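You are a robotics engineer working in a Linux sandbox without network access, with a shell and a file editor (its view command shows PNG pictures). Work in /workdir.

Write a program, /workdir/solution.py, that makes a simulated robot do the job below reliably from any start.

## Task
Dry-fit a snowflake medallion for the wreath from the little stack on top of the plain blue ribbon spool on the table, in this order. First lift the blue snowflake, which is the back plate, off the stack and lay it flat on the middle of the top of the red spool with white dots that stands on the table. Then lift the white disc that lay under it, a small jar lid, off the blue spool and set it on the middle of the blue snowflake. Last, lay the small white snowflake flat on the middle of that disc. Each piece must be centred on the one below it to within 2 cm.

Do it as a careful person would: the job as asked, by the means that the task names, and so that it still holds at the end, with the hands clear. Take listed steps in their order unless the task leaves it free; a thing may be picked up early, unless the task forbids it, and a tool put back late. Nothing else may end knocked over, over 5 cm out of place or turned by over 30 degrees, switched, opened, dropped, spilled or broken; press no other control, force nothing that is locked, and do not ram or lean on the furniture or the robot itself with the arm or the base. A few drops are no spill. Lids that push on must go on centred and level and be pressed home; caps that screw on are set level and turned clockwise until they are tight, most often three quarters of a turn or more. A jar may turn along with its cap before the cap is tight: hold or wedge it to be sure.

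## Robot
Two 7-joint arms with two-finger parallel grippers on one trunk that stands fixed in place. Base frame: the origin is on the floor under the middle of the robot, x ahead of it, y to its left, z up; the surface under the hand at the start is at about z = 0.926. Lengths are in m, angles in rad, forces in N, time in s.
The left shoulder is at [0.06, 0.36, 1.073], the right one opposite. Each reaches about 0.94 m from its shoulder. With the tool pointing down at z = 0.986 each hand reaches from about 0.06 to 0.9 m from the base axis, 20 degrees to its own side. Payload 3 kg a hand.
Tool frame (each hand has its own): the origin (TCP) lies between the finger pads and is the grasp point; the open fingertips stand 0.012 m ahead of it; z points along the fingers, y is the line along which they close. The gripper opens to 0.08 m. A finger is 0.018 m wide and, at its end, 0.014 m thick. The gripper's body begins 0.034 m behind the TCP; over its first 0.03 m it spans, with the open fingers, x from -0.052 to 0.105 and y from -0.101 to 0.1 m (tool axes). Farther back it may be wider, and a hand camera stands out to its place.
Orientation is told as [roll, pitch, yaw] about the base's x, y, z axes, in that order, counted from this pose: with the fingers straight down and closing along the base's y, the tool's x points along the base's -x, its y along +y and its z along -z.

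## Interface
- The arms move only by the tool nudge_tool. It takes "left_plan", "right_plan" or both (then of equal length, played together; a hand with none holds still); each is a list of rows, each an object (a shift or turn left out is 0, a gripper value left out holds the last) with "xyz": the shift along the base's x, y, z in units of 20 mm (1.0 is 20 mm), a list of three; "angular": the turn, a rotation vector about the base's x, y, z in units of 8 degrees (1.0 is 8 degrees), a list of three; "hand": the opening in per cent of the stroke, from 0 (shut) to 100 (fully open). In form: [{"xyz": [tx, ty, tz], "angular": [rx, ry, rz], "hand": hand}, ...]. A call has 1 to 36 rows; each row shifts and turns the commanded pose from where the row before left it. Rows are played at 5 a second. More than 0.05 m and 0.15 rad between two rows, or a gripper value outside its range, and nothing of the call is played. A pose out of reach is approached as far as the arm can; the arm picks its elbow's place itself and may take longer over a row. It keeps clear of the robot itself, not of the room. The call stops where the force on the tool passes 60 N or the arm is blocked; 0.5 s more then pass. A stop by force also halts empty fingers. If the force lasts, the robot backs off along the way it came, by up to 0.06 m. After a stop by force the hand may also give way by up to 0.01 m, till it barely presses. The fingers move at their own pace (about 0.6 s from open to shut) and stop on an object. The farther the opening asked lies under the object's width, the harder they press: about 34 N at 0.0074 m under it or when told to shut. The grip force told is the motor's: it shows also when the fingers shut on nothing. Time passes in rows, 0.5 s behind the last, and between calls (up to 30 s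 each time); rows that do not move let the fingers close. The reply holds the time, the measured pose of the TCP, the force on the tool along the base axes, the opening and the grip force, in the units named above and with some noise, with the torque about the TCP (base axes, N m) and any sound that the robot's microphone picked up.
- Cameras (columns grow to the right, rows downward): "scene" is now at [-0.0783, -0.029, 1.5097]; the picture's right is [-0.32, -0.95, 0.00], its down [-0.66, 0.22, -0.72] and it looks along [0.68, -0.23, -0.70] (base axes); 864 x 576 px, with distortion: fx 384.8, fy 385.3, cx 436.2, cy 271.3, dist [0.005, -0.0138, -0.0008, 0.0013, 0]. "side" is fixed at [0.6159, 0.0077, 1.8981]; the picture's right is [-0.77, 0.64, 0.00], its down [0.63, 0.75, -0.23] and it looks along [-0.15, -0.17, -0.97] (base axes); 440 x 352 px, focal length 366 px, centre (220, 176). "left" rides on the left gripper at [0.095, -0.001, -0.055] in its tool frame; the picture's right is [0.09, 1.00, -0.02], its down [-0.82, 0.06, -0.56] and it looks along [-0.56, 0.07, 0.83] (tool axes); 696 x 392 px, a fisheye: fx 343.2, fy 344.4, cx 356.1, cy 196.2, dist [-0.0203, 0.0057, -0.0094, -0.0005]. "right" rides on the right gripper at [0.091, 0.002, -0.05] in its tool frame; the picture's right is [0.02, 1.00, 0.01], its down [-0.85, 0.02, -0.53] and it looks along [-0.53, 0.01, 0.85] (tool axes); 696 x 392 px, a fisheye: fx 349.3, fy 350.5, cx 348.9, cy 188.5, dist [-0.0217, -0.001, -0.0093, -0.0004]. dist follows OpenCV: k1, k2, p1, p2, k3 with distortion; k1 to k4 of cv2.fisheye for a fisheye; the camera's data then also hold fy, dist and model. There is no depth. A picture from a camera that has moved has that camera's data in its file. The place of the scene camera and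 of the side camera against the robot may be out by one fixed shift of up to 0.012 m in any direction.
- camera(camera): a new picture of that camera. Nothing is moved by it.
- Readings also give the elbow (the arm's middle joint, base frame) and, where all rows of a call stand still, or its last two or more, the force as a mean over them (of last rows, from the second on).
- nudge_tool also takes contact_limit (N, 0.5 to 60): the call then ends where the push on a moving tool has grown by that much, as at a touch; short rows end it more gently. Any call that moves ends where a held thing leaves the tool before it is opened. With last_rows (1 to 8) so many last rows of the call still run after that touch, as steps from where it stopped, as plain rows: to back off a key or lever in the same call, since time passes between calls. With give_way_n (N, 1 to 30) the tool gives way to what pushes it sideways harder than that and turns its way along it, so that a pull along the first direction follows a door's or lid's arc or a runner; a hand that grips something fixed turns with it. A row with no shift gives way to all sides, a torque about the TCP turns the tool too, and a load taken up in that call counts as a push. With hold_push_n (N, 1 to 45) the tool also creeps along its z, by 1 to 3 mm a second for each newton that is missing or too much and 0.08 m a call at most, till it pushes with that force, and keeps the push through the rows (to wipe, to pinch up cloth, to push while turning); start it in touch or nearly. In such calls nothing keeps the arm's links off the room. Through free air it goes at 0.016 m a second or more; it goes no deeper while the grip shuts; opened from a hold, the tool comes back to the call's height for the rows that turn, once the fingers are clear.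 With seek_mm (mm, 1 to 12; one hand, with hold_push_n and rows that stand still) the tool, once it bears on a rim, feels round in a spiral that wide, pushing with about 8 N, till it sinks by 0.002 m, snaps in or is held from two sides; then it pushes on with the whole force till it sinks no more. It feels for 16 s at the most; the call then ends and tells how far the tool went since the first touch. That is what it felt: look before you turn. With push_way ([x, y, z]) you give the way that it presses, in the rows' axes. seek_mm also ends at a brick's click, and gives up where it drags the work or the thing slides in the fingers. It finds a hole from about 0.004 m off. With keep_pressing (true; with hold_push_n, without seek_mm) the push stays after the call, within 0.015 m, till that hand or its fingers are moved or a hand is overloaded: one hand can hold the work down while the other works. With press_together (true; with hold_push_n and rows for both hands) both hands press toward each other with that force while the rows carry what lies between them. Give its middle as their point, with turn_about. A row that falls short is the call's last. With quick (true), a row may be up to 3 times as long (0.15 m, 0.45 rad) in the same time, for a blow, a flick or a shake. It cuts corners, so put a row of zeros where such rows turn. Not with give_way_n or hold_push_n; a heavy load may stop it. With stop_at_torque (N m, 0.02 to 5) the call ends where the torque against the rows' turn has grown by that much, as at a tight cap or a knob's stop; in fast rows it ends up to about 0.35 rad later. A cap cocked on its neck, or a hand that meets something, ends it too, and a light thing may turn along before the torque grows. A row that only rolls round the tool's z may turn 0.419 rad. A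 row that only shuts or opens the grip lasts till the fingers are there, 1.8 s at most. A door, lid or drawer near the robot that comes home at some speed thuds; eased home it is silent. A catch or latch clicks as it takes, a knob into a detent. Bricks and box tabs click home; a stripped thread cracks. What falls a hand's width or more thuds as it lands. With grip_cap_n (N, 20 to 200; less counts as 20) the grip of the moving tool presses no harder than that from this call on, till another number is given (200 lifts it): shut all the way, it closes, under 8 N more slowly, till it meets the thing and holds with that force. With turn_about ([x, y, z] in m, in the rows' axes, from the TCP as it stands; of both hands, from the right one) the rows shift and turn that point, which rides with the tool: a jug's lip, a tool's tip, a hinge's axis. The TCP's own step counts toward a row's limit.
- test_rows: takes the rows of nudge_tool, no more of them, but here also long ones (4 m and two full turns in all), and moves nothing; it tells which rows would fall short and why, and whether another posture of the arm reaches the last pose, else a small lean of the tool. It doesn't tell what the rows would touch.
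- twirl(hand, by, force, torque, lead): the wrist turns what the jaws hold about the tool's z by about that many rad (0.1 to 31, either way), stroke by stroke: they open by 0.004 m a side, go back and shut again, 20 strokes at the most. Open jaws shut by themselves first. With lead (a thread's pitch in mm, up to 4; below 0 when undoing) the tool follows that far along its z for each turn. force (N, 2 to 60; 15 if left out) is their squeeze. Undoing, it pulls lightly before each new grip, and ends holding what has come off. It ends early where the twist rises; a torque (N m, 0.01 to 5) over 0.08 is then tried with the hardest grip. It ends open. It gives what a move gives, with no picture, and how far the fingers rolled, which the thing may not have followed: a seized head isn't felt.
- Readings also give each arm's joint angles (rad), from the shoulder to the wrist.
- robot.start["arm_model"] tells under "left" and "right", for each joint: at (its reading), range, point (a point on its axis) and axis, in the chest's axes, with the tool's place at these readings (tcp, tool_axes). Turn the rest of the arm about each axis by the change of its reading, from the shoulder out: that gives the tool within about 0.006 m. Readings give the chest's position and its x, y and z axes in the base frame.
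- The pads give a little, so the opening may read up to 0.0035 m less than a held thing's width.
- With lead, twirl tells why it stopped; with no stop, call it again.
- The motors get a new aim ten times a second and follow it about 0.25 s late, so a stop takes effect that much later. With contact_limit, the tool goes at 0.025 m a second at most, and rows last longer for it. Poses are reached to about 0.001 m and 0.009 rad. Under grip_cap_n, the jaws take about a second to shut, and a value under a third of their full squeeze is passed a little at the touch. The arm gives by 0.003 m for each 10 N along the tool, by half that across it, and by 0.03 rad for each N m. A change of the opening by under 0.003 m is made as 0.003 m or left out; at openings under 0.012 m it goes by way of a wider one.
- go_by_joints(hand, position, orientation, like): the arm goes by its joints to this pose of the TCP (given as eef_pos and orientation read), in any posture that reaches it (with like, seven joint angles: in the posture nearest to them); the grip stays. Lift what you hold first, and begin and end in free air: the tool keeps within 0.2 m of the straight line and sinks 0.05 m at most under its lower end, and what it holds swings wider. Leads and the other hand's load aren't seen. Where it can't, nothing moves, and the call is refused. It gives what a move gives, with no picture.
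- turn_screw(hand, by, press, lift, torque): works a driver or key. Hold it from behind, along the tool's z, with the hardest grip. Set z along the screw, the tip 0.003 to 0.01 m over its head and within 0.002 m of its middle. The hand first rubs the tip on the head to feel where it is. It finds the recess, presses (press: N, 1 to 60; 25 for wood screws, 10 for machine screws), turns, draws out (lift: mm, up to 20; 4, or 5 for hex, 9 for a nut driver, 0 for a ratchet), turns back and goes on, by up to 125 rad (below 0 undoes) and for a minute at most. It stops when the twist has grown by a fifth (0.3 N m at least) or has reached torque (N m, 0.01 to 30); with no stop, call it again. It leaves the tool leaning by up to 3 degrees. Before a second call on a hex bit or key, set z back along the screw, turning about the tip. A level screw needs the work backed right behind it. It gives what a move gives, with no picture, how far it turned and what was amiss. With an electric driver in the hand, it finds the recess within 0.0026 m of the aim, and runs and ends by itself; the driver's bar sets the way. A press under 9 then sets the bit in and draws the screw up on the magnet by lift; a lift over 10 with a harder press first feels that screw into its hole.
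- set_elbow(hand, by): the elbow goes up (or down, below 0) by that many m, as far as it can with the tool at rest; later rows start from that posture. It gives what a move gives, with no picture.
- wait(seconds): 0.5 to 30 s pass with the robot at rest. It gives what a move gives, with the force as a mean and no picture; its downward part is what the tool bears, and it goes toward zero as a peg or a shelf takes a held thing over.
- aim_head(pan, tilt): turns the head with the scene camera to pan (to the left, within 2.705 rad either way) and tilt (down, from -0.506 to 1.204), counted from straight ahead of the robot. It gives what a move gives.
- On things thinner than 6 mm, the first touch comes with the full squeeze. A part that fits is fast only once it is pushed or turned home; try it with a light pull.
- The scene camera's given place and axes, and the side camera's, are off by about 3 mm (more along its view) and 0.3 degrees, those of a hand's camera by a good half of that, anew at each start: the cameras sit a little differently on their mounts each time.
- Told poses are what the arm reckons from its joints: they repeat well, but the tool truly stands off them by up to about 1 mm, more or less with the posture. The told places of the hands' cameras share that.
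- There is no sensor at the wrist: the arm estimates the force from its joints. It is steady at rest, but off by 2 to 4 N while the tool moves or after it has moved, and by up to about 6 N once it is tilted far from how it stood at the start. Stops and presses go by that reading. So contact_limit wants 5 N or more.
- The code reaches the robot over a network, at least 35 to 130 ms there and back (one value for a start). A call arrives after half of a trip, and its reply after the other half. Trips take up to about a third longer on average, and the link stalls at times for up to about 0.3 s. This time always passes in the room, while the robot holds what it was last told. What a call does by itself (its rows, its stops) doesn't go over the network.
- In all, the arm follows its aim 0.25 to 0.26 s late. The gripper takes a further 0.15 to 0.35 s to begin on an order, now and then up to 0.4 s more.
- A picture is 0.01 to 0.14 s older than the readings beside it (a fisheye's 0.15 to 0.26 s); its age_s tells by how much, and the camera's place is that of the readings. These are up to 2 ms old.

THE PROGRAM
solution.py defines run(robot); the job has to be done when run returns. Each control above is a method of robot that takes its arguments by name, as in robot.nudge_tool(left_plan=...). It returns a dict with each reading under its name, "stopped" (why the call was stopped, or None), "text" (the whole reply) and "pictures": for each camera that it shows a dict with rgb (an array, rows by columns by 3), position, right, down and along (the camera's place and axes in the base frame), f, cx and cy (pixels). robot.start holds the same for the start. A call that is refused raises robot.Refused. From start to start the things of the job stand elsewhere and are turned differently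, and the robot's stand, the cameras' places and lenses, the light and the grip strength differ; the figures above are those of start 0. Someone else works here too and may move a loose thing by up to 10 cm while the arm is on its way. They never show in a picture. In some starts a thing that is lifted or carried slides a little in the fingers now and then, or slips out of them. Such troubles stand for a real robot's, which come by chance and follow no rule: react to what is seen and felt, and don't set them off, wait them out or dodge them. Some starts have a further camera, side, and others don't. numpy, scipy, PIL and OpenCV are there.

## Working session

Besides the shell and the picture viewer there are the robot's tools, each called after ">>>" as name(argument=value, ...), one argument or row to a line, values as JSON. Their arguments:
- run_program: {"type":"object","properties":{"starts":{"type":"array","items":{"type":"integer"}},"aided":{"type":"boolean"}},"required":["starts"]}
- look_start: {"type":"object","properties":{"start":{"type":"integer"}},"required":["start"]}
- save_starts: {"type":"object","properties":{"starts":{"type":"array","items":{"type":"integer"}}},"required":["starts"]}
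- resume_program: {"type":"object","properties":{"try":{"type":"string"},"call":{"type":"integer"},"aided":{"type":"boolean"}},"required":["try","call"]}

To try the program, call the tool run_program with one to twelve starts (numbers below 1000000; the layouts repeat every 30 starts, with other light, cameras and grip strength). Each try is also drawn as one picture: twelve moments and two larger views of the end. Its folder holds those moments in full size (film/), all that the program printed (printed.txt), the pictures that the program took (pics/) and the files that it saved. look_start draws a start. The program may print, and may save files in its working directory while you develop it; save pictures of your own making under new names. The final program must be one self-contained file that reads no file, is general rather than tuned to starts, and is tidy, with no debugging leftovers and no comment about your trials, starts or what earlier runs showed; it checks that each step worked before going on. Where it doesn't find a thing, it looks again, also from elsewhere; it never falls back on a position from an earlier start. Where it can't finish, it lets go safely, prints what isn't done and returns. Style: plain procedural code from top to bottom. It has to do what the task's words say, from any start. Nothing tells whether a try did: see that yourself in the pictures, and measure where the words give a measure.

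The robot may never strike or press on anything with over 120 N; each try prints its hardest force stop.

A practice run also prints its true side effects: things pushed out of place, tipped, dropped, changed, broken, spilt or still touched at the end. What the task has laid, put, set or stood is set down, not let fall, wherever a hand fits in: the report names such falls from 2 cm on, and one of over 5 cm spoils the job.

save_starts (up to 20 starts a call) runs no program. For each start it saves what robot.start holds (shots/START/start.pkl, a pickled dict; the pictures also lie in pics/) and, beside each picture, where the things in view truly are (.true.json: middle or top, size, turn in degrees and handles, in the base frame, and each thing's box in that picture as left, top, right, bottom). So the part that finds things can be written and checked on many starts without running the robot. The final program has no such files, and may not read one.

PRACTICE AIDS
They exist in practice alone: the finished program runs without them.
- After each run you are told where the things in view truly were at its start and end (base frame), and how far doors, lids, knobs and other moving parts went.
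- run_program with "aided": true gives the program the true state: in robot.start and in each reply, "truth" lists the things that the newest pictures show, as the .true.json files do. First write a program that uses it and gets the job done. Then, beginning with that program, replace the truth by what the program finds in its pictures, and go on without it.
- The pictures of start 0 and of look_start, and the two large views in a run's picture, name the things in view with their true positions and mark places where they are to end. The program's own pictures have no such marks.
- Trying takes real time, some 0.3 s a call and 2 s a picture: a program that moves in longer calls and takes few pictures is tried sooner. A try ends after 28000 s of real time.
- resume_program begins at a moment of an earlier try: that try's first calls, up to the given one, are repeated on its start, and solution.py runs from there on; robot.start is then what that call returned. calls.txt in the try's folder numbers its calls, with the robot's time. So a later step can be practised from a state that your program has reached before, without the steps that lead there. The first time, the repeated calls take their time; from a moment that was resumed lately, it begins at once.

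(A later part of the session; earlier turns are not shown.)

```bash
cd /workdir && cat p3_job.py; cat dbg.py; cat build.sh
```

```text
# ---------------------------------------------------------------- looking

def picture(job, hand):
    view = dict(job["robot"].camera(camera=hand)["pictures"][hand])
    pose = pose_of(job, hand)
    view["position"] = view["position"] + job["mount error"][hand] @ tool_axes(pose)
    view["free"] = free_pixels(view, pose[:3], tool_axes(pose), job["now"][hand + "_opening"])
    view["white"] = job["white"].get(hand)
    return view


def without_load(job, hand, view):
    """The picture with the piece in the fingers masked out."""
    if not job["held"]:
        return view
    pose = pose_of(job, hand)
    ring = 0.04 * outline("lid")[0][::15]
    ring = np.vstack([np.c_[ring.real, ring.imag, np.full(len(ring), z)] for z in (0.0, 0.016)])
    corners = project(view, pose[:3] + ring @ tool_axes(pose)).astype(np.int32)
    return view | {"free": cv2.fillConvexPoly(view["free"].copy(), cv2.convexHull(corners), 0)}


def survey(job):
    """Sweep both cameras over the table; find its level, the spools and what stands in the way."""
    if "room" in job:
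        park(job)
    views = {hand: [] for hand in SIDE}
    for stop in range(-1, 9):
        starts = {hand: pose_of(job, hand) for hand in SIDE}
        if stop < 0:
            goals = {hand: np.array([min(p[0], 0.55), p[1], job["high"], p[3], p[4]]) for hand, p in starts.items()}
        else:
            goals = {hand: np.array([0.5, side * 0.29 + 0.06 * (stop - 4), job["high"], side * 1.3, 0.45])
                     for hand, side in SIDE.items()}
        count = max(steps(starts[hand], goals[hand], 0.03) for hand in SIDE)
        if not follow(job, {hand: np.linspace(starts[hand], goals[hand], count + 1)[1:] for hand in SIDE}):
            raise Stuck("the hands were stopped over the table: %s" % job["now"]["stopped"])
        for hand in SIDE if stop >= 0 else ():
            views[hand].append(picture(job, hand))
    job["hand"] = "right"
    for hand in SIDE:
        pixels = np.vstack([view["rgb"][view["free"] > 0][::20] for view in views[hand]]) + 4.0
        darkest = pixels.min(1)
        job["white"][hand] = np.median(pixels[darkest >= np.percentile(darkest, 85)], 0)
        for view in views[hand]:
            view["white"] = job["white"][hand]
    clouds = [stereo_points(a, b) for hand in SIDE for a, b in zip(views[hand], views[hand][1:])]
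    job["table"], job["sweep"], job["views"] = table_level(clouds), views, []
    job["floor"] = job["table"]
    everything = views["left"] + views["right"]
    rims = search(everything, "spool", (0.3, -0.5), (0.92, 0.45), job["table"] + np.arange(0.052, 0.09, 0.006),
                  np.arange(*RADII["spool"], 0.002), 0.0025, count=4)
    for name in SPOOLS:
        for rim in rims:
            if rim["score"] > 0.4 and looks_like(everything, rim, name, ()):
                job["things"][name] = rim
                break
    heights = height_map(clouds, job["table"], spools_of(job))
    solid = (heights[..., None] > (np.arange(70) + 0.5) * CELL) & (heights[..., None] > 0.03)
    solid[-1, 0, 0] = True
    job["room"] = (ndimage.distance_transform_edt(~solid) - 0.5) * CELL


def viewpoints(job, hand, aim, distance):
    """Poses whose camera has the aim in view, the camera's places, and what the poses cost."""
    place, axes = job["mount"][hand]
    ways = np.vstack([[0, 0], grid((0.22, 0.44, 0.66), np.arange(12) * np.pi / 6)])
    yaws = bearing(job, hand, aim) + SIDE[hand] * np.arange(-3.4, 1.9, 0.4)
    index, distances, yaw, lean = grid(range(len(ways)), (distance, 1.25 * distance), yaws,
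                                       (-0.2, 0, 0.2, 0.4, 0.6)).T
    slant, turn = ways[index.astype(int)].T
    ways = np.stack([np.sin(slant) * np.cos(turn), np.sin(slant) * np.sin(turn), np.cos(slant)], -1)
    eyes = aim + ways * distances[:, None]
    poses = np.c_[eyes, yaw, lean]
    poses[:, :3] -= place @ tool_axes(poses)
    right, down, _ = np.einsum("nij,nj->in", axes @ tool_axes(poses), -ways)
    framed = (np.abs(right) < 0.4) & (down > -0.24) & (down < 0.06)
    cost = (1.5 * slant ** 2 + right ** 2 + 2 * (distances / distance - 1))[framed]
    poses, eyes = poses[framed], eyes[framed]
    gap, work, strain = clearance(job, hand, poses)
    cost += discomfort(gap - 0.01, strain) + np.where(work < 0.015, np.inf, 0)
    ring = aim + 0.03 * np.array([(np.cos(a), np.sin(a), 0) for a in np.arange(8) * np.pi / 4])
    cost += 4 * behind_spools(eyes[:, None], ring[None], spools_of(job)).mean(1)
    sight = aim + (eyes - aim)[:, None] * np.linspace(0.3, 1, 8)[:, None]
    cost += 3 * (room(job, sight).min(1) < 0.025)
    return poses, eyes, cost


def calibrate(job, hand):
    """Find how a camera truly sits on its bracket: turned about itself, it must see a spool at the same spot."""
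    options = []
    for spool in spools_of(job):
        poses, eyes, cost = viewpoints(job, hand, spool["at"], NEAR)
        first, second = np.nonzero((eyes[:, None] == eyes).all(-1))
        turn = np.abs(poses[first, 3] - poses[second, 3])
        total = (cost[first] + cost[second] + np.where(np.abs(turn - 2.4) < 1.3, 0.5 * (turn - 2.4) ** 2, np.inf)
                 + 0.1 * np.abs(poses[first, 3] - pose_of(job, hand)[3]))
        best = np.argmin(total)
        options.append((total[best], spool, poses[[first[best], second[best]]]))
    for cost, spool, poses in sorted(options, key=lambda option: option[0]):
        rims = []
        for pose in poses if np.isfinite(cost) else ():
            travel(job, hand, pose)
            views = [picture(job, hand)]
            rim = search(views, "spool", spool["at"] - 0.015, spool["at"] + 0.015, [spool["at"][2]],
                         spool["radius"] + np.arange(-0.003, 0.004, 0.001), 0.001)[0]
            rims.append(refine(views, rim, (), "xyr"))
        if rims and min(rim["score"] for rim in rims) > FAINT_FIT and apart(rims[0]["at"], rims[1]["at"]) < 0.015:
            before, after = tool_axes(poses)[..., :2]
            job["mount error"][hand] = np.linalg.pinv((after - before).T) @ (rims[0]["at"] - rims[1]["at"])[:2]
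            return


def view_pair(job, hand, aim, distance, shunned):
    """Two poses whose cameras see the aim from different directions, and what they cost."""
    poses, eyes, cost = viewpoints(job, hand, aim, distance)
    for eye in shunned:
        cost += 0.6 * (np.linalg.norm(eyes - eye, axis=1) < 0.05)
    first = np.argmin(cost + 0.1 * np.abs(poses[:, 3] - pose_of(job, hand)[3]))
    alike = unit(eyes - aim) @ unit(eyes[first] - aim) > np.cos(0.4)
    further = cost + 0.3 * np.abs(poses[:, 3] - poses[first, 3]) + np.where(alike, np.inf, 0)
    second = np.argmin(further)
    return cost[first] + further[second], hand, poses[[first, second]]


def look(job, aim, distance, shunned=()):
    """Take two pictures of a place, and note it if they show a spool somewhere new."""
    hands = [job["hand"]] if job["held"] else SIDE
    for shorter in (1, 0.75):
        cost, hand, poses = min((view_pair(job, hand, aim, shorter * distance, shunned) for hand in hands),
                                key=lambda option: option[0] + 0.8 * (option[1] != job["hand"]))
        if np.isfinite(cost):
            break
    else:
        return []
    views = []
    for pose in poses:
        travel(job, hand, pose)
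        views.append(without_load(job, hand, picture(job, hand)))
    for name in SPOOLS:
        if name in job["things"]:
            spool = job["things"][name]
            rim = search(views, "spool", spool["at"] - 0.13, spool["at"] + 0.13, [spool["at"][2]],
                         [spool["radius"]], 0.002)[0]
            if rim["score"] > 0.5 and apart(rim["at"], spool["at"]) > 0.008 and looks_like(views, rim, name, ()):
                spool["at"] = rim["at"]
    job["views"], job["aim"] = (views if distance == NEAR else []), aim
    return views


def radii_of(job, name):
    if name in job["radius"]:
        return [job["radius"][name]]
    low, high = RADII[SHAPE[name]]
    return np.linspace(low, high, 7)


def levels_of(job, name):
    """The heights at which a thing's top may lie."""
    if name in SPOOLS:
        return job["table"] + np.arange(0.05, 0.092, 0.005)
    return np.arange(job["table"] - 0.005, job["things"]["red spool"]["at"][2] + STACK_HEIGHT + 0.003, 0.005)


def detect(job, views, name, aim, reach):
    """The named thing as two pictures show it within reach of the aim, or None."""
    if not views:
        return None
    shape, spools = SHAPE[name], spools_of(job)
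    known = job["things"].get(name)

    def convincing(thing, share):
        # Straight from above, a spool shows no colour and only a faint rim.
        if shape == "spool" and known and np.linalg.norm(thing["at"] - known["at"]) < 0.015:
            return thing["score"] > share * FAINT_FIT
        return thing["score"] > share * GOOD_FIT[shape] and looks_like(views, thing, name, spools)

    found = search(views, shape, aim - reach, aim + reach, levels_of(job, name), radii_of(job, name),
                   0.002 if shape == "spool" else 0.0012, spools, count=2)
    found = [thing for thing in found if convincing(thing, 0.5)]
    fits = []
    for thing in found[:3]:
        thing = refine(views, thing, spools, "xyzrw")
        tilted = refine(views, thing, spools, "xyzrwab") if shape != "spool" else thing
        if np.linalg.norm(tilted["slope"]) > 0.12 and tilted["score"] > thing["score"] + 0.03:
            thing = tilted
        radii = radii_of(job, name)
        if 0.93 * min(radii) < thing["radius"] < 1.07 * max(radii) and convincing(thing, 1):
            fits.append(thing)
    return max(fits, key=lambda thing: thing["score"] + 0.2 * thing["shown_by"], default=None)


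def sweep_hints(job, name):
    """Places at which the pictures of the last sweep may show the thing, the likeliest first."""
    if name in SPOOLS:
        return [job["things"][name]["at"]] if name in job["things"] else []
    spools, shape = spools_of(job), SHAPE[name]
    top = THICKNESS[shape] * np.mean(RADII[shape])
    radii = radii_of(job, name)[::2]
    found = []
    for views in job["sweep"].values():
        middle = np.mean([view["position"][1] for view in views])
        places = search(views, shape, (0.25, max(-0.5, middle - 0.4)), (0.88, min(0.45, middle + 0.4)),
                        job["table"] + top + np.array([-0.003, 0.006]), radii, 0.0018, spools, count=6)
        for spool in spools:
            places += search(views, shape, spool["at"] - 0.04, spool["at"] + 0.04,
                             spool["at"][2] + top + np.array([0, 0.012]), radii, 0.0018, spools)
        for thing in places:
            nearest = sorted(views, key=lambda view: apart(view["position"], thing["at"]))[:3]
            if looks_like(nearest, thing, name, spools):
                found.append(thing)
    hints = []
    for thing in sorted(found, key=lambda thing: -thing["score"]):
        if all(apart(thing["at"], hint) > 0.05 for hint in hints):
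            hints.append(thing["at"])
    return hints[:3]


def places_to_look(job, name):
    """Where to look for a thing and from how far: where it was, around there, and all over the table."""
    if name in job["things"]:
        last = job["things"][name]["at"]
        yield from [(last, NEAR), (last, FAR)]
    else:
        last = np.array([0.6, 0.0, job["table"]])
        if name == "blue snowflake" and "blue spool" in job["things"]:
            last = job["things"]["blue spool"]["at"]
            yield last, NEAR
        yield from ((hint, NEAR) for hint in sweep_hints(job, name))
    yield last, NEAR
    for shift in ((0, -0.11), (0, 0.11), (-0.11, 0), (0.11, 0)):
        yield np.array([*(last[:2] + shift), job["table"]]), FAR
    if not job["held"]:
        survey(job)
        yield from ((hint, NEAR) for hint in sweep_hints(job, name))


def locate(job, name):
    """Find a thing and measure it from close by."""
    shunned = []
    for aim, distance in places_to_look(job, name):
        for _ in range(3):
            fresh = job["views"] and not shunned and np.linalg.norm(job["aim"] - aim) < 0.03
            views = job["views"] if fresh else look(job, aim, distance, shunned)
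            shunned += [view["position"] for view in views]
            thing = detect(job, views, name, aim, 0.6 * distance)
            if thing is None:
                break
            if distance == NEAR and thing["shown_by"] == 2 and apart(thing["at"], aim) < 0.035:
                job["things"][name] = thing
                job["radius"].setdefault(name, thing["radius"])
                return thing
            aim, distance = thing["at"], NEAR
    raise Stuck("the %s is nowhere to be seen" % name)


def shift_seen(job, view, thing, reach):
    """How far one picture shows a thing off its place: None if the place is hidden, inf if it's not there."""
    spools = spools_of(job)
    here = refine([view], thing, spools, "xyw")
    if not here["shown_by"]:
        return None
    nearby = search([view], thing["shape"], thing["at"] - reach, thing["at"] + reach, [thing["at"][2]],
                    [thing["radius"]], 0.001, spools)[0]
    nearby = refine([view], thing | {"at": nearby["at"], "yaw": nearby["yaw"]}, spools, "xyw")
    best = nearby if nearby["score"] > here["score"] + 0.12 else here
    return best["at"] - thing["at"] if best["score"] > 0.6 * GOOD_FIT[thing["shape"]] else np.full(3, np.inf)


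# ---------------------------------------------------------------- picking and placing

def thickness(thing):
    return THICKNESS[thing["shape"]] * thing["radius"]


def seat(job, name):
    """The middle of the face on which a piece is to lie."""
    below = [job["things"][other] for other in PIECES[:PIECES.index(name)]]
    spool = job["things"]["red spool"]
    off_centre = below[-1]["off centre"] if below else np.zeros(2)
    return spool["at"] + [*off_centre, sum(map(thickness, below))]


def hovering(job, poses):
    """The poses raised until the fingers, and what they hold, are clear of the stacks."""
    z = poses[..., 2] + 0.035
    for spool in spools_of(job):
        over = spool["at"][2] + STACK_HEIGHT + 0.034
        z = np.where(apart(poses, spool["at"]) < spool["radius"] + 0.13, np.maximum(z, over), z)
    return at_height(poses, z)


def column_cost(job, hand, poses):
    """The discomfort of coming straight down to each pose."""
    low, high = clearance(job, hand, poses), clearance(job, hand, hovering(job, poses))
    return discomfort(np.minimum(low[0], high[0]), np.maximum(low[2], high[2]))


def grasp_options(job, hand, piece):
    """Poses in which the hand can grip the piece by its edge, and their costs."""
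    flake = piece["shape"] == "flake"
    ahead = bearing(job, hand, piece["at"])
    yaws = ahead + wrap(piece["yaw"] - ahead, np.pi / 3) + SIDE[hand] * np.radians(np.arange(-240, 150, 5))
    by_the_tips = [-piece["radius"] / 2, piece["radius"] / 2] if flake else []
    yaw, lean, aside = grid(yaws, LEANS, [-0.005, -0.0025, 0, 0.0025, 0.005] + by_the_tips).T
    poses = np.c_[np.zeros((len(yaw), 3)), yaw, lean]
    axes = tool_axes(poses)
    level_x = -np.stack([np.cos(yaw), np.sin(yaw), 0 * yaw], -1)
    corner = 0.008 * np.abs(np.sin(lean - level_x[:, :2] @ piece["slope"]))
    depth = thickness(piece) + (0.003 + corner if flake else -0.003 - corner)
    along = TIP - (depth - thickness(piece) / 2) / np.cos(lean)
    poses[:, :3] = piece["at"] - UP * thickness(piece) / 2 + level_x * aside[:, None] - axes[:, 2] * along[:, None]
    cost = column_cost(job, hand, poses) + 2.5 * lean ** 2 + 0.03 * np.abs(yaw - ahead)
    cost += np.where(np.abs(aside) > 0.01, 7, 60 * np.abs(aside))
    cost += 20 * (axes[:, 1, :2] @ piece["slope"]) ** 2 + 0.3 * (lean < -0.15)
    if flake:
        cost += 12 * wrap(yaw - piece["yaw"], np.pi / 3) ** 2
    for margin, weight in ((-0.001, 700), (0.002, 120), (0.006, 40)):
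        bite = depth - np.maximum(lowest(job, hand, poses, margin) + 0.0007 - poses[:, 2], 0) - corner * flake
        cost += weight * np.clip((0.005 if flake else 0.007) - bite, 0, 0.008) * (1 if flake else 0.5)
        if margin < 0:
            cost += 10 * (bite < 0.001)
    for failed in job["failed grasps"]:
        cost += 0.7 * ((apart(poses, failed) < 0.01) & (np.abs(poses[:, 3:] - failed[3:]).max(1) < 0.3))
    return poses, cost


def release_option(job, hand, name, grasp, piece):
    """The best pose for setting a piece, gripped in that way, level on its seat, and its cost."""
    in_hand = tool_axes(grasp) @ (piece["at"] - grasp[:3]) * [1, 0, 1]
    level_lean = grasp[4] + piece["slope"] @ [np.cos(grasp[3]), np.sin(grasp[3])]
    top = seat(job, name) + UP * thickness(piece)
    turn, tilt = grid(np.radians(np.arange(-330, 331, 10)), (-0.3, -0.2, -0.1, 0, 0.1, 0.2, 0.3)).T
    poses = np.c_[np.zeros((len(turn), 3)), grasp[3] + turn, level_lean + tilt]
    poses[:, :3] = top - in_hand @ tool_axes(poses)
    drop = np.maximum(lowest(job, hand, poses, 0.004) - poses[:, 2], 0)
    cost = column_cost(job, hand, poses) + 0.08 * np.abs(turn) + 12 * np.abs(tilt) + 40 * drop + 5 * (drop > 0.012)
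    return poses[np.argmin(cost)], cost.min()


def plan_grasp(job, name):
    """The hand and the grasp that serve best both for lifting the piece and for setting it down."""
    piece, plans = job["things"][name], []
    underside = piece["at"][2] - thickness(piece)
    job["floor"] = underside if underside < job["table"] + 0.004 else job["table"]
    for hand in SIDE:
        poses, cost = grasp_options(job, hand, piece)
        for lean in LEANS:
            best = np.argmin(np.where(poses[:, 4] == lean, cost, np.inf))
            total = cost[best] + release_option(job, hand, name, poses[best], piece)[1] + 0.2 * (hand != job["hand"])
            plans.append((total, hand, poses[best]))
    total, hand, grasp = min(plans, key=lambda plan: plan[0])
    if not np.isfinite(total):
        raise Stuck("no hand can take the %s to the red spool" % name)
    return hand, grasp


def pick(job, name):
    """Grip a piece and lift it clear. Returns the hand and the pose in which it gripped."""
    piece = job["things"][name]
    hand, grasp = plan_grasp(job, name)
    hover = hovering(job, grasp)
    travel(job, hand, hover)
    job["views"] = []
    moved = shift_seen(job, picture(job, hand), piece, 0.02)
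    if moved is not None and np.linalg.norm(moved) > 0.007 and apart(piece["at"], job["doubted"]) > 0.004:
        job["doubted"] = piece["at"]
        raise Stuck("the %s is no longer where it was measured" % name)

    flake = piece["shape"] == "flake"
    ground = lowest(job, hand, grasp[None], -0.001)[0]
    to_touch = ground > grasp[2] - 0.003 * flake
    goal = at_height(grasp, ground - (0.012 if flake else 0.005)) if to_touch else grasp
    early = max(ground, grasp[2]) + 0.005
    if lower(job, hand, goal, early) and flake and pose_of(job, hand)[2] < early:
        # Nearer to the snowflake the fingers may get further down, as beside the edge of a mat.
        set_opening(job, hand, 1.8 * piece["radius"])
        lower(job, hand, goal, early)
    gripped = pose_of(job, hand)
    least = (1.4 if flake else 1.7) * piece["radius"]
    closed = gripped[2] < early + 0.002 and set_opening(job, hand, least, then=0)
    width = job["now"][hand + "_opening"]
    if not (closed and least < width < 2 * piece["radius"] + 0.005):
        job["failed grasps"].append(grasp)
        raise Stuck("the fingers didn't close on the %s" % name)
    job["held"], job["width"] = name, width
    slide(job, hand, hover)
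    check_load(job, hand)
    return hand, gripped


def place(job, name, hand, gripped):
    """Carry the piece over its seat, see that the spool is still there, set it down by touch and let go."""
    piece = job["things"][name]
    measured = False
    for _ in range(4):
        release, cost = release_option(job, hand, name, gripped, piece)
        if not np.isfinite(cost):
            raise Stuck("the red spool is out of the %s hand's reach" % hand)
        travel(job, hand, hovering(job, release))
        if measured:
            break
        spool = dict(job["things"]["red spool"])
        moved = shift_seen(job, without_load(job, hand, picture(job, hand)), spool, 0.02)
        if moved is not None and np.linalg.norm(moved) < 0.007:
            break
        job["views"] = []
        measured = apart(locate(job, "red spool")["at"], spool["at"]) < 0.004
    if abs(job["now"][hand + "_opening"] - job["width"]) > 0.012:
        raise Stuck("the %s has turned in the fingers" % name)

    rest = max(release[2], lowest(job, hand, release[None], 0.0)[0])
    if not lower(job, hand, at_height(release, rest - 0.014), rest + 0.006):
        raise Stuck("there is nothing under the %s where its seat should be" % name)
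    slide(job, hand, at_height(release, pose_of(job, hand)[2] + 0.0009))
    let_go(job, hand)
    piece["at"] = seat(job, name) + UP * thickness(piece)


def let_go(job, hand):
    """Open the fingers and lift them clear."""
    job["held"], job["views"] = None, []
    set_opening(job, hand, max(job["now"][hand + "_opening"] + 0.018, 0.06))
    pose = pose_of(job, hand)
    if clearance(job, hand, pose[None])[1][0] < 0.008:
        slide(job, hand, hovering(job, pose))
    set_opening(job, hand, STROKE)


def put_aside(job):
    """Set the held piece down on a free part of the table."""
    hand, name = job["hand"], job["held"]
    now = pose_of(job, hand)
    slide(job, hand, hovering(job, at_height(now, now[2] - 0.03)))
    x, y, turn = grid(np.arange(0.42, 0.7, 0.02), np.arange(-0.2, 0.21, 0.02), (-1, -0.5, 0, 0.5, 1)).T
    poses = np.c_[x, y, np.full(len(x), job["table"] + TIP), now[3] + turn, np.full(len(x), now[4])]
    cost = column_cost(job, hand, poses) + apart(poses, now) + 2 * np.abs(y) + 0.1 * np.abs(turn)
    for other, thing in job["things"].items():
        cost += 5 * (other != name) * (apart(poses, thing["at"]) < thing["radius"] + 0.12)
    spot = poses[np.argmin(cost)]
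    travel(job, hand, hovering(job, spot))
    lower(job, hand, at_height(spot, spot[2] - 0.012), spot[2] + 0.012)
    job["things"][name]["at"] = np.array([*spot[:2], job["table"]])
    let_go(job, hand)


def recover(job):
    """After a failed step: leave the hand open, empty and in free air."""
    try:
        if job["held"]:
            put_aside(job)
    except Stuck as trouble:
        print("While setting it aside:", trouble)
        if job["held"]:
            pose = pose_of(job, job["hand"])
            follow(job, {job["hand"]: between([pose, at_height(pose, job["table"])], 0.004)}, contact_limit=8)
            job["things"][job["held"]]["at"] = pose_of(job, job["hand"])[:3]
    if job["hand"]:
        let_go(job, job["hand"])


# ---------------------------------------------------------------- the job

def lies_on_seat(job, name, tolerance):
    """Measure a piece and tell whether it lies level on the middle of its seat."""
    piece = locate(job, name)
    if apart(piece["at"], job["things"]["red spool"]["at"]) > 0.06:
        return False
    spool = locate(job, "red spool")
    piece["off centre"] = (piece["at"] - spool["at"])[:2]
    miss = piece["at"] - UP * thickness(piece) - seat(job, name)
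    return np.linalg.norm(miss[:2]) < tolerance and abs(miss[2]) < 0.007 and np.linalg.norm(piece["slope"]) < 0.2


def stack(job):
    """Bring the pieces to their seats in their order, each again until it is seen to lie there."""
    placings = dict.fromkeys(PIECES, 0)
    setbacks = 0
    while job["done"] < len(PIECES) and setbacks < 14 and max(placings.values()) < 8:
        name = PIECES[job["done"]]
        try:
            if lies_on_seat(job, name, CENTRED if placings[name] < 3 else BARELY_CENTRED):
                job["done"] += 1
                continue
            job["things"].setdefault("lid", dict(job["things"]["blue snowflake"]))  # it lies under that
            hand, gripped = pick(job, name)
            below = PIECES[job["done"] - 1]
            if job["done"] and placings[name] and not lies_on_seat(job, below, BARELY_CENTRED):
                job["done"] -= 1
                raise Stuck("the %s has left its seat" % below)
            place(job, name, hand, gripped)
            placings[name] += 1
        except Stuck as trouble:
            print("Trying again:", trouble)
            setbacks += 1
            recover(job)


def begin(robot):
    """What the program knows at the start."""
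    now = robot.start
    job = {"robot": robot, "now": now, "hand": None, "held": None, "things": {}, "radius": {}, "white": {},
           "shoulder": {}, "twist range": {}, "mount": {}, "failed grasps": [], "doubted": np.zeros(3),
           "mount error": {hand: np.zeros(3) for hand in SIDE}, "done": 0,
           "high": min(1.38, np.mean([now[hand + "_eef_pos"][2] for hand in SIDE]) + 0.16)}
    for hand in SIDE:
        arm, camera = now["arm_model"][hand], now["pictures"][hand]
        job["shoulder"][hand] = np.add(now["chest position"], arm["point"][1])
        job["twist range"][hand] = arm["range"][6]
        axes = Rotation.from_euler("xyz", now[hand + "_orientation"]).as_matrix() * [-1, 1, -1]
        job["mount"][hand] = ((camera["position"] - np.array(now[hand + "_eef_pos"])) @ axes,
                              np.array([camera["right"], camera["down"], camera["along"]]) @ axes)
    return job


def run(robot):
    job = begin(robot)
    try:
        survey(job)
        for hand in ("right", "left"):
            calibrate(job, hand)
        for name in SPOOLS:
            locate(job, name)
        stack(job)
        park(job)
    except Stuck as trouble:
        print("Stopped:", trouble)
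        recover(job)
    waiting = PIECES[job["done"]:]
    print("Not done: " + ", ".join(waiting) + " not in place." if waiting else "The medallion is stacked.")


# ---- debug wrappers (not part of the final program)
import pickle as _pk, time as _tm
_N={"red spool":"spare dotted ribbon spool","blue spool":"spare plain ribbon spool","blue snowflake":"blue snowflake ornament","lid":"white jar lid","white snowflake":"white snowflake ornament"}
_T={}; _LOG=[]; _F=open('log.txt','w')
def _p(*a): print(*a,file=_F,flush=True)
def _r(x,n=3): return np.round(np.asarray(x,float),n).tolist()
def _wrap(name,after):
    f=globals()[name]
    def g(*a,**k):
        try: r=f(*a,**k)
        except Stuck as e:
            _p('  !!',name,e); raise
        after(r,*a,**k); return r
    globals()[name]=g
class _Spy:
    def __init__(s,r): s._r=r; s.start=r.start; s.Refused=r.Refused; s.note(r.start)
    def note(s,x):
        for t in x.get('truth') or []: _T[t['name']]=t
        return x
    def __getattr__(s,n):
        def f(**k):
            x=s.note(getattr(s._r,n)(**k))
            for l in x['text'].split('\n'):
                if 'sound' in l or 'heard' in l or 'thud' in l: _p('  SOUND',x.get('time_s'),l)
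            if x.get('stopped') and 'as much as was asked' not in x['stopped']: _p('  STOP',x.get('time_s'),x['stopped'])
            return x
        return f
def _err(name,t):
    T=_T.get(_N[name])
    if not T or t is None: return ''
    return 'ERR',_r((t['at']-[*T['centre'][:2],T['centre'][2]+T['size'][2]/2])*1000,1),_r(t['radius']*1000-T['size'][0]*500,1),'tilt',T['tilt']
def _det(r,job,views,name,aim,reach):
    _LOG.append(('detect',name,views,aim,reach,_pk.loads(_pk.dumps({k:job[k] for k in('things','radius','table')})),dict(_T)))
    _p(job['now']['time_s'],'detect#%d'%(len(_LOG)-1),name,job['hand'],'aim',_r(aim),None if r is None else (_r(r['at'],4),'r',_r(r['radius'],4),'sc',_r(r['score'],2),r['shown_by'],'slope',_r(r['slope'],2)),*_err(name,r))
_wrap('detect',_det)
def _sh(r,job,view,thing,reach):
    _LOG.append(('shift',dict(thing),view,reach,_pk.loads(_pk.dumps({k:job[k] for k in('things','radius','table')})),dict(_T)))
    _p('   shift#%d'%(len(_LOG)-1),thing['shape'],'held' if job['held'] else '',None if r is None else _r(r*1000,1))
_wrap('shift_seen',_sh)
def _sv(r,job):
    _LOG.append(('survey',job['sweep'],job['table'],dict(_T)))
    _p(job['now']['time_s'],'survey table',_r(job['table'],4),[(n,_r(t['at']),_r(t['score'],2)) for n,t in job['things'].items()])
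_wrap('survey',_sv)
_wrap('calibrate',lambda r,job,hand:_p(job['now']['time_s'],'CAL',hand,_r(job['mount error'][hand]*1000,1)))
_wrap('sweep_hints',lambda r,job,name:_p('   hints',name,_r(r)))
_wrap('plan_grasp',lambda r,job,name:_p(job['now']['time_s'],'PLAN',name,r[0],_r(r[1]),'gap/work/strain',_r(np.ravel(clearance(job,r[0],r[1][None])))))
_wrap('lower',lambda r,job,hand,goal,early:_p('   lower',r,'z',_r(pose_of(job,hand),4),'z-expected mm',_r((pose_of(job,hand)[2]-early+0.005)*1000,1),'F',job['now'][hand+'_ft_force'],'gap',_r(clearance(job,hand,goal[None])[0])))
_wrap('set_opening',lambda r,job,hand,w,then=None:_p('   grip',job['now'][hand+'_opening'],job['now'][hand+'_grip_force'],'z',_r(pose_of(job,hand)[2],4)) if then==0 else None)
def _tv(r,job,hand,goal):
    S=job['shoulder'][hand]; W=posture(job,hand,goal[None])[0][0]; d=np.linalg.norm(W-S); a=(W-S)/d; b=unit(UP-a*a[2])
    t=(d*d+UPPER_ARM**2-FOREARM**2)/(2*d); E=S+a*t+b*np.sqrt(max(0,UPPER_ARM**2-t*t)); e=np.linalg.norm(E-job['now'][hand+'_elbow'])
    if e>0.08: _p('   elbow off',_r(e),_r(goal,2),_r(job['now'][hand+'_joint angles'],2))
_wrap('travel',_tv)
for _n in('pick','place','locate','put_aside'): _wrap(_n,lambda *a,**k:None)
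_run=run
def run(robot):
    t=_tm.time()
    try: _run(_Spy(robot))
    finally:
        _p('real',round(_tm.time()-t),'cpu',round(_tm.process_time()))
        _pk.dump(_LOG,open('log.pkl','wb'))
cd /workdir; cat p1_vision.py p2_motion.py p3_job.py > core.py; cp core.py solution.py; [ "$1" = final ] || cat dbg.py >> solution.py; python3 -c "import core"
```

```bash
cd /workdir && ls runs | tail -40; cat runs/015_start7/log.txt; cat runs/015_start7/printed.txt | head -30; ls runs/015_start7 runs/015_start7/film; cat ed.py show.py summ.py
```

```text
009_start24
009_start3
009_start9
010_start0
011_start1
011_start10
011_start11
011_start12
011_start13
011_start17
011_start2
011_start20
011_start24
011_start3
011_start5
011_start9
012_start11
012_start15
012_start18
012_start19
012_start20
012_start26
012_start4
012_start5
012_start6
012_start9
013_start6
014_start6
015_start14
015_start16
015_start21
015_start22
015_start23
015_start25
015_start28
015_start29
015_start5
015_start6
015_start7
015_start8
18.7 survey table 0.9166 [('red spool', [0.715, -0.108, 0.987], 0.81), ('blue spool', [0.632, 0.039, 0.981], 0.83)]
34.0 CAL right [0.4, 1.0, 0.2]
50.0 CAL left [1.0, 3.1, 0.7]
54.6 detect#1 red spool left aim [0.715, -0.108, 0.987] ([0.7151, -0.1075, 0.9837], 'r', 0.0535, 'sc', 0.65, 2, 'slope', [0.0, 0.0]) ERR [1.1, -0.5, 0.2] 1.0 tilt 0
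58.9 detect#2 blue spool left aim [0.632, 0.039, 0.981] ([0.6299, 0.0382, 0.9843], 'r', 0.0532, 'sc', 0.56, 2, 'slope', [0.0, 0.0]) ERR [-0.1, 0.2, 0.8] 0.7 tilt 0
58.9 detect#3 blue snowflake left aim [0.63, 0.038, 0.984] ([0.6297, 0.0384, 1.0009], 'r', 0.0361, 'sc', 0.75, 2, 'slope', [0.0, 0.0]) ERR [-0.3, 0.4, 0.9] 0.6 tilt 0
58.9 PLAN blue snowflake right [0.63, 0.038, 1.006, 0.493, 0.0] gap/work/strain [0.203, -0.012, 0.0]
   shift#4 flake  [-0.1, -0.8, 0.0]
   lower False z [0.6298, 0.0384, 1.006, 0.491, -0.005] z-expected mm 0.4 F [0.2, -1.2, -0.2] gap [0.203]
   grip 0.0562 31.4 z 1.006
   shift#5 spool held [0.2, 0.2, 0.0]
   lower True z [0.7149, -0.1072, 0.9955, 0.494, -0.005] z-expected mm -1.2 F [0.4, -1.7, 0.1] gap [0.093]
103.2 detect#6 blue snowflake right aim [0.715, -0.108, 0.988] None
108.8 detect#7 blue snowflake right aim [0.715, -0.108, 0.988] None
   elbow off 0.083 [0.7, -0.09, 1.1, 2.97, 0.0] [-0.22, 0.63, 0.88, 1.32, -0.48, 1.4, -2.33]
116.0 detect#8 blue snowflake right aim [0.715, -0.108, 0.988] None
121.3 detect#9 blue snowflake right aim [0.715, -0.218, 0.917] None
129.6 detect#10 blue snowflake right aim [0.715, 0.002, 0.917] None
136.5 detect#11 blue snowflake right aim [0.605, -0.108, 0.917] ([0.7199, -0.0712, 0.9884], 'r', 0.0353, 'sc', 0.76, 2, 'slope', [0.0, 0.0]) ERR [0.9, -0.2, 0.4] -0.2 tilt 0
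143.5 detect#12 blue snowflake right aim [0.72, -0.071, 0.988] ([0.7191, -0.0716, 0.9876], 'r', 0.0357, 'sc', 0.82, 2, 'slope', [0.0, 0.0]) ERR [0.1, -0.6, -0.4] 0.2 tilt 0
148.3 detect#13 red spool right aim [0.715, -0.108, 0.984] ([0.714, -0.1074, 0.9843], 'r', 0.0526, 'sc', 0.79, 2, 'slope', [0.0, 0.0]) ERR [-0.0, -0.4, 0.8] 0.1 tilt 0
148.3 PLAN blue snowflake right [0.719, -0.072, 0.992, 0.579, 0.0] gap/work/strain [0.101, -0.014, 0.0]
   shift#14 flake  [0.4, -0.0, 0.0]
   lower True z [0.719, -0.0713, 0.9951, 0.579, 0.002] z-expected mm -1.2 F [0.2, -1.6, 0.7] gap [0.096]
   lower True z [0.719, -0.0713, 0.9952, 0.578, -0.007] z-expected mm -1.1 F [-0.4, -1.9, 0.6] gap [0.096]
   grip 0.0558 31.5 z 0.9954
   shift#15 spool held [0.6, -0.0, 0.0]
   lower True z [0.7136, -0.1072, 0.9957, 0.578, -0.011] z-expected mm -1.7 F [0.3, -1.1, -0.3] gap [0.094]
185.8 detect#16 blue snowflake right aim [0.714, -0.107, 0.989] ([0.7142, -0.1079, 0.9871], 'r', 0.0356, 'sc', 0.79, 2, 'slope', [0.0, 0.0]) ERR [0.2, 0.1, -0.9] 0.1 tilt 0
185.8 detect#17 red spool right aim [0.714, -0.107, 0.984] ([0.7135, -0.107, 0.9832], 'r', 0.053, 'sc', 0.95, 2, 'slope', [0.0, 0.0]) ERR [-0.5, 0.0, -0.3] 0.5 tilt 0
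191.8 detect#18 lid right aim [0.63, 0.038, 1.001] ([0.6295, 0.0375, 0.9991], 'r', 0.0244, 'sc', 0.98, 2, 'slope', [0.0, 0.0]) ERR [-0.5, -0.5, 2.6] -0.6 tilt 0
191.8 PLAN lid right [0.629, 0.038, 1.002, 0.611, 0.0] gap/work/strain [0.195, -0.012, 0.0]
   shift#19 lid  [-1.8, -0.9, 0.0]
   lower False z [0.6292, 0.0375, 1.0019, 0.612, 0.005] z-expected mm 0.3 F [-0.7, -1.2, 0.6] gap [0.195]
   grip 0.0484 30.3 z 1.0019
   shift#20 spool held [0.9, 0.2, 0.0]
   lower True z [0.714, -0.1077, 1.0059, 0.618, 0.006] z-expected mm 2.1 F [0.3, -1.7, 1.5] gap [0.095]
227.1 detect#21 lid right aim [0.714, -0.108, 1.0] None
232.1 detect#22 lid right aim [0.714, -0.108, 1.0] None
  SOUND 238.5 heard: thud
238.5 detect#23 lid right aim [0.714, -0.108, 1.0] None
243.3 detect#24 lid right aim [0.714, -0.218, 0.917] ([0.5975, -0.1062, 0.928], 'r', 0.0253, 'sc', 0.85, 2, 'slope', [0.0, 0.0]) ERR [1.5, -0.2, 2.5] 0.3 tilt 180
250.1 detect#25 lid right aim [0.597, -0.106, 0.928] ([0.5964, -0.106, 0.9256], 'r', 0.0251, 'sc', 0.97, 2, 'slope', [0.0, 0.0]) ERR [0.4, 0.0, 0.1] 0.1 tilt 180
250.1 PLAN lid right [0.596, -0.106, 0.928, 0.436, 0.0] gap/work/strain [0.194, -0.012, 0.0]
   shift#26 lid  [-0.4, -0.7, 0.0]
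   lower False z [0.5967, -0.1056, 0.9287, 0.435, 0.002] z-expected mm 0.9 F [-0.1, -0.6, 0.8] gap [0.194]
   grip 0.0488 31.4 z 0.9287
276.6 detect#27 blue snowflake right aim [0.714, -0.108, 0.987] ([0.7141, -0.1077, 0.9865], 'r', 0.0356, 'sc', 0.8, 2, 'slope', [0.0, 0.0]) ERR [0.1, 0.3, -1.5] 0.1 tilt 0
276.6 detect#28 red spool right aim [0.714, -0.107, 0.983] ([0.7138, -0.1071, 0.9827], 'r', 0.053, 'sc', 0.95, 2, 'slope', [0.0, 0.0]) ERR [-0.2, -0.1, -0.8] 0.5 tilt 0
   shift#29 spool held [0.7, 0.2, 0.0]
   lower True z [0.715, -0.1077, 1.0044, 0.435, 0.007] z-expected mm 0.6 F [0.7, 0.0, 0.9] gap [0.095]
298.6 detect#30 lid right aim [0.714, -0.108, 1.0] ([0.7142, -0.1064, 0.9974], 'r', 0.0243, 'sc', 0.93, 2, 'slope', [0.0, 0.0]) ERR [1.2, 1.6, -3.1] -0.7 tilt 180
298.6 detect#31 red spool right aim [0.714, -0.107, 0.983] ([0.7136, -0.1067, 0.9833], 'r', 0.0529, 'sc', 0.93, 2, 'slope', [0.0, 0.0]) ERR [-0.4, 0.3, -0.2] 0.4 tilt 0
   hints white snowflake [[0.42, -0.274, 0.918], [0.701, 0.136, 0.918], [0.798, -0.024, 0.918]]
   elbow off 0.126 [0.39, -0.22, 1.02, 2.03, 0.4] [-0.12, -0.61, 0.69, 2.73, -0.02, 0.91, -1.54]
307.4 detect#32 white snowflake right aim [0.42, -0.274, 0.918] ([0.4219, -0.2746, 0.9135], 'r', 0.036, 'sc', 0.91, 2, 'slope', [0.0, 0.0]) ERR [-0.1, -0.6, -0.5] 0.5 tilt 0
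307.4 PLAN white snowflake right [0.422, -0.275, 0.918, 0.241, 0.0] gap/work/strain [0.074, -0.021, 0.286]
   elbow off 0.094 [0.42, -0.27, 0.95, 0.24, 0.0] [-0.44, -0.45, 0.73, 2.76, 0.43, 0.77, -0.33]
   shift#33 flake  [1.6, 0.2, 0.0]
   lower True z [0.4213, -0.275, 0.9222, 0.244, -0.003] z-expected mm 1.0 F [1.2, -0.5, 0.4] gap [0.073]
   lower True z [0.4223, -0.2739, 0.9222, 0.237, 0.002] z-expected mm 1.0 F [0.5, -0.8, 1.4] gap [0.073]
   grip 0.0558 31.7 z 0.9222
   elbow off 0.092 [0.71, -0.11, 1.05, 0.24, 0.0] [-0.25, 0.68, 0.87, 1.39, -0.52, 1.31, 0.4]
   shift#34 spool held [0.8, -0.1, 0.0]
   lower True z [0.7149, -0.1061, 1.0124, 0.239, -0.002] z-expected mm -1.7 F [0.2, -1.1, 0.8] gap [0.1]
348.6 detect#35 white snowflake right aim [0.714, -0.106, 1.004] ([0.7137, -0.1064, 1.0064], 'r', 0.0358, 'sc', 0.86, 2, 'slope', [0.0, 0.0]) ERR [-0.3, 0.6, 2.4] 0.3 tilt 0
348.6 detect#36 red spool right aim [0.714, -0.107, 0.983] ([0.7135, -0.1064, 0.9859], 'r', 0.0523, 'sc', 0.84, 2, 'slope', [0.0, 0.0]) ERR [-0.5, 0.6, 2.4] -0.2 tilt 0
real 446 cpu 52
The medallion is stacked.
runs/015_start7:
calls.txt
film
film.png
log.pkl
log.txt
pics
printed.txt
solution.py

runs/015_start7/film:
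00_0s.png
01_16s.png
02_39s.png
03_69s.png
04_91s.png
05_109s.png
06_143s.png
07_174s.png
08_211s.png
09_257s.png
10_306s.png
11_355s.png
class F:
    def __init__(s,p): s.p=p; s.s=open(p).read()
    def rep(s,a,b):
        assert s.s.count(a)==1,(a,s.s.count(a)); s.s=s.s.replace(a,b)
    def cut(s,a,b,new):
        i=s.s.index(a); j=s.s.index(b,i) if b else len(s.s); s.s=s.s[:i]+new+s.s[j:]
    def save(s): open(s.p,'w').write(s.s)
import sys,pickle,numpy as np,cv2
import core
def load(run): return pickle.load(open('runs/%s/log.pkl'%run,'rb'))
def imgs(L,ids):
    out=[]
    for i in ids:
        e=L[i]
        vs=e[2] if e[0]=='detect' else [e[2]]
        for v in vs:
            im=v['rgb'].copy(); im[v['free']==0]=(im[v['free']==0]*0.7+np.array([0,40,0])).astype(np.uint8)
            cv2.putText(im,'#%d'%i,(5,20),0,0.7,(255,255,0),2); out.append(im)
    return out
def sheet(ims,cols,path):
    while len(ims)%cols: ims.append(ims[0]*0)
    cv2.imwrite(path,np.vstack([np.hstack(ims[i:i+cols]) for i in range(0,len(ims),cols)])[...,::-1])
if __name__=='__main__':
    ims=[]
    for a in sys.argv[1:]:
        run,ids=a.split(':'); ims+=imgs(load(run),[int(i) for i in ids.split(',')])
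    sheet(ims,2,'/tmp/s.png')
import glob,sys,re,numpy as np
for r in sorted(glob.glob('runs/%s_*'%sys.argv[1]),key=lambda r:int(r.split('start')[1])):
    t=open(r+'/log.txt').read()
    E=np.array([eval(m) for m in re.findall(r'ERR (\[[^\]]*\])',t)]) if 'ERR' in t else np.zeros((1,3))
    sc={}
    for n,s in re.findall(r"detect#\d+ (.*?) (?:left|right) aim.*'sc', ([\d.]+)",t): sc[n]=min(sc.get(n,1),float(s))
    gaps=[float(g) for g in re.findall(r'gap \[([-\d.]+)\]',t)]
    print(r[5:],'rms',np.round(np.sqrt((E**2).mean(0)),1),'max',np.abs(E).max(0),'CAL',re.findall(r'CAL \w+ (.*)',t),'plans',t.count('PLAN'),'None',len(re.findall(r'detect#.*None',t)),'minsc',list(sc.values()),'gap',min(gaps,default=None))
    for l in t.split('\n'):
        if re.search('SOUND|STOP|!!',l): print('      ',l[:150])
```

```bash
cd /workdir && cat runs/015_start22/log.txt; head -130 runs/015_start7/calls.txt | cut -c1-220
```

```text
19.1 survey table 0.9506 [('red spool', [0.612, 0.004, 1.027], 0.85), ('blue spool', [0.627, 0.207, 1.027], 0.84)]
34.0 CAL right [0.4, 0.3, 0.2]
48.4 CAL left [1.9, 1.4, 1.3]
52.8 detect#1 red spool left aim [0.612, 0.004, 1.027] ([0.6126, 0.0036, 1.0243], 'r', 0.052, 'sc', 0.68, 2, 'slope', [0.0, 0.0]) ERR [-0.4, -0.4, -0.2] -0.5 tilt 0
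57.2 detect#2 blue spool left aim [0.627, 0.207, 1.027] ([0.6263, 0.207, 1.0241], 'r', 0.0522, 'sc', 0.65, 2, 'slope', [0.0, 0.0]) ERR [-0.7, -1.0, -0.4] -0.3 tilt 0
57.2 detect#3 blue snowflake left aim [0.626, 0.207, 1.024] ([0.626, 0.207, 1.041], 'r', 0.0355, 'sc', 0.73, 2, 'slope', [0.0, 0.0]) ERR [-1.0, -1.0, -1.0] 0.0 tilt 0
57.2 PLAN blue snowflake left [0.626, 0.207, 1.046, -0.409, 0.0] gap/work/strain [0.22, -0.012, 0.0]
   shift#4 flake  [0.7, -0.4, 0.0]
   lower False z [0.6269, 0.2071, 1.0456, -0.405, 0.0] z-expected mm -0.1 F [0.6, -0.6, 0.0] gap [0.22]
   grip 0.0561 31.7 z 1.0456
   shift#5 spool held [0.2, 0.0, 0.0]
   lower True z [0.6142, 0.0037, 1.0363, -0.403, -0.002] z-expected mm -1.0 F [-0.4, -0.4, 2.7] gap [0.164]
93.7 detect#6 blue snowflake left aim [0.613, 0.004, 1.029] ([0.6132, 0.0024, 1.027], 'r', 0.0353, 'sc', 0.79, 2, 'slope', [0.0, 0.0]) ERR [0.2, -0.6, -1.0] -0.2 tilt 0
93.7 detect#7 red spool left aim [0.613, 0.004, 1.024] ([0.6132, 0.004, 1.0228], 'r', 0.0526, 'sc', 0.89, 2, 'slope', [0.0, 0.0]) ERR [0.2, 0.0, -1.7] 0.1 tilt 0
99.8 detect#8 lid left aim [0.626, 0.207, 1.041] ([0.6264, 0.2065, 1.0368], 'r', 0.0246, 'sc', 0.98, 2, 'slope', [0.0, 0.0]) ERR [-0.6, -0.5, -0.7] -0.4 tilt 0
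99.8 PLAN lid left [0.626, 0.207, 1.039, -0.262, 0.0] gap/work/strain [0.228, -0.012, 0.0]
   shift#9 lid  [-0.3, -0.1, 0.0]
   lower False z [0.6264, 0.2067, 1.0393, -0.262, -0.003] z-expected mm 0.0 F [0.4, -0.3, 0.8] gap [0.228]
   grip 0.049 32.2 z 1.0395
   shift#10 spool held [0.7, -0.4, 0.0]
   lower True z [0.6135, 0.0019, 1.0428, -0.262, -0.003] z-expected mm -0.3 F [0.2, -0.8, 0.1] gap [0.161]
133.4 detect#11 lid left aim [0.613, 0.002, 1.04] ([0.6164, 0.004, 1.0405], 'r', 0.0246, 'sc', 0.98, 2, 'slope', [0.0, 0.0]) ERR [0.4, -1.0, -1.0] -0.4 tilt 0
133.4 detect#12 red spool left aim [0.601, 0.011, 1.023] ([0.6001, 0.0107, 1.0234], 'r', 0.0524, 'sc', 0.81, 2, 'slope', [0.0, 0.0]) ERR [0.1, -0.3, -1.1] -0.1 tilt 0
133.4 PLAN lid left [0.616, 0.004, 1.043, -0.611, 0.0] gap/work/strain [0.183, -0.012, 0.0]
   shift#13 lid  [-0.1, -0.9, 0.0]
   lower False z [0.6162, 0.004, 1.0432, -0.613, -0.004] z-expected mm 0.2 F [-0.6, -0.4, 0.5] gap [0.183]
   grip 0.049 31.1 z 1.0433
153.9 detect#14 blue snowflake left aim [0.613, 0.002, 1.027] ([0.5999, 0.0107, 1.0281], 'r', 0.0349, 'sc', 0.76, 2, 'slope', [0.0, 0.0]) ERR [-0.1, -0.3, 0.1] -0.6 tilt 0
153.9 detect#15 red spool left aim [0.6, 0.011, 1.023] ([0.5995, 0.0105, 1.024], 'r', 0.0523, 'sc', 0.65, 2, 'slope', [0.0, 0.0]) ERR [-0.5, -0.5, -0.5] -0.2 tilt 0
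   shift#16 spool held [0.5, -0.1, 0.0]
   lower True z [0.6005, 0.0113, 1.0435, -0.611, -0.009] z-expected mm -0.9 F [0.1, 0.2, 1.2] gap [0.187]
174.8 detect#17 lid left aim [0.6, 0.011, 1.041] ([0.5975, 0.0111, 1.0412], 'r', 0.0245, 'sc', 0.82, 2, 'slope', [0.0, 0.0]) ERR [-0.5, 0.1, -0.3] -0.5 tilt 0
174.8 detect#18 red spool left aim [0.6, 0.011, 1.024] ([0.5996, 0.0107, 1.0244], 'r', 0.0521, 'sc', 0.67, 2, 'slope', [0.0, 0.0]) ERR [-0.4, -0.3, -0.1] -0.4 tilt 0
   hints white snowflake [[0.368, -0.04, 0.952], [0.72, -0.496, 0.952], [0.735, 0.165, 0.952]]
183.3 detect#19 white snowflake left aim [0.368, -0.04, 0.952] ([0.3678, -0.0421, 0.9509], 'r', 0.0354, 'sc', 0.9, 2, 'slope', [0.0, 0.0]) ERR [-0.2, -0.1, -0.1] -0.1 tilt 0
183.3 PLAN white snowflake left [0.368, -0.042, 0.956, -1.382, 0.0] gap/work/strain [0.232, -0.018, 0.0]
   shift#20 flake  [0.0, -0.2, 0.0]
   lower True z [0.368, -0.0427, 0.9592, -1.388, -0.001] z-expected mm 0.5 F [-0.8, 1.5, 0.0] gap [0.23]
   lower True z [0.3678, -0.0415, 0.9592, -1.379, -0.002] z-expected mm 0.5 F [-1.4, 1.8, -0.2] gap [0.23]
   grip 0.0561 30.0 z 0.959
   shift#21 spool held [0.2, -0.0, 0.0]
   lower True z [0.5968, 0.0114, 1.0536, -1.377, -0.003] z-expected mm -1.0 F [0.7, -0.2, 1.8] gap [0.201]
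220.6 detect#22 white snowflake left aim [0.597, 0.011, 1.045] ([0.5976, 0.0117, 1.0459], 'r', 0.0355, 'sc', 0.78, 2, 'slope', [0.0, 0.0]) ERR [-0.4, -0.3, -0.1] -0.0 tilt 0
220.6 detect#23 red spool left aim [0.6, 0.011, 1.024] ([0.5998, 0.0107, 1.0242], 'r', 0.0522, 'sc', 0.68, 2, 'slope', [0.0, 0.0]) ERR [-0.2, -0.3, -0.3] -0.3 tilt 0
real 318 cpu 29
1 2.2 s nudge_tool
2 5.5 s nudge_tool
3 5.6 s camera
4 5.7 s camera
5 7.3 s nudge_tool
6 7.3 s camera
7 7.4 s camera
8 9.0 s nudge_tool
9 9.1 s camera
10 9.1 s camera
11 10.5 s nudge_tool
12 10.6 s camera
13 10.7 s camera
14 12.2 s nudge_tool
15 12.3 s camera
16 12.4 s camera
17 14.0 s nudge_tool
18 14.0 s camera
19 14.1 s camera
20 15.5 s nudge_tool
21 15.6 s camera
22 15.6 s camera
23 17.0 s nudge_tool
24 17.1 s camera
25 17.1 s camera
26 18.7 s nudge_tool
27 18.8 s camera
28 18.9 s camera
29 27.9 s nudge_tool
30 28.0 s camera
31 34.0 s nudge_tool
32 34.0 s camera
33 39.1 s nudge_tool
34 43.9 s nudge_tool
35 44.0 s camera
36 50.0 s nudge_tool
37 50.1 s camera
38 52.7 s nudge_tool
39 52.8 s camera
40 54.6 s nudge_tool
41 54.7 s camera
42 57.1 s nudge_tool
43 57.1 s camera
44 58.9 s nudge_tool
45 59.0 s camera
46 68.9 s nudge_tool
47 74.5 s nudge_tool
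48 74.5 s camera
49 78.2 s nudge_tool
50 81.5 s nudge_tool
51 83.3 s nudge_tool
52 86.1 s nudge_tool
53 86.2 s camera
54 90.9 s nudge_tool
55 92.1 s nudge_tool
56 93.8 s nudge_tool
57 95.8 s nudge_tool
58 97.4 s nudge_tool
59 101.4 s nudge_tool
60 101.5 s camera
61 103.2 s nudge_tool
62 103.3 s camera
63 106.7 s nudge_tool
64 106.8 s camera
65 108.8 s nudge_tool
66 108.9 s camera
67 113.5 s nudge_tool
68 113.6 s camera
69 116.0 s nudge_tool
70 116.1 s camera
71 119.3 s nudge_tool
72 119.3 s camera
73 121.3 s nudge_tool
74 121.4 s camera
75 127.5 s nudge_tool
76 127.6 s camera
77 129.6 s nudge_tool
78 129.7 s camera
79 134.7 s nudge_tool
80 134.7 s camera
81 136.5 s nudge_tool
82 136.6 s camera
83 141.6 s nudge_tool
84 141.7 s camera
85 143.5 s nudge_tool
86 143.7 s camera
87 146.4 s nudge_tool
88 146.5 s camera
89 148.3 s nudge_tool
90 148.4 s camera
91 154.3 s nudge_tool
92 154.4 s camera
93 159.0 s nudge_tool
94 161.3 s nudge_tool
95 163.2 s nudge_tool
96 165.7 s nudge_tool
97 167.6 s nudge_tool
98 169.1 s nudge_tool
99 169.1 s camera
100 173.9 s nudge_tool
101 175.0 s nudge_tool
102 176.6 s nudge_tool
103 178.6 s nudge_tool
104 180.1 s nudge_tool
105 183.9 s nudge_tool
106 184.0 s camera
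107 185.8 s nudge_tool
108 185.9 s camera
109 190.1 s nudge_tool
110 190.2 s camera
111 191.8 s nudge_tool
112 191.8 s camera
113 198.1 s nudge_tool
114 198.2 s camera
115 202.0 s nudge_tool
116 205.9 s nudge_tool
117 207.9 s nudge_tool
118 210.7 s nudge_tool
119 210.8 s camera
120 214.9 s nudge_tool
121 216.1 s nudge_tool
122 217.9 s nudge_tool
123 219.6 s nudge_tool
124 221.4 s nudge_tool
125 225.2 s nudge_tool
126 225.3 s camera
127 227.1 s nudge_tool
128 227.2 s camera
129 230.0 s nudge_tool
130 230.1 s camera
```

```bash
cd /workdir && python3 show.py 015_start7:6,7,21,22
```

```text
(no output)
```

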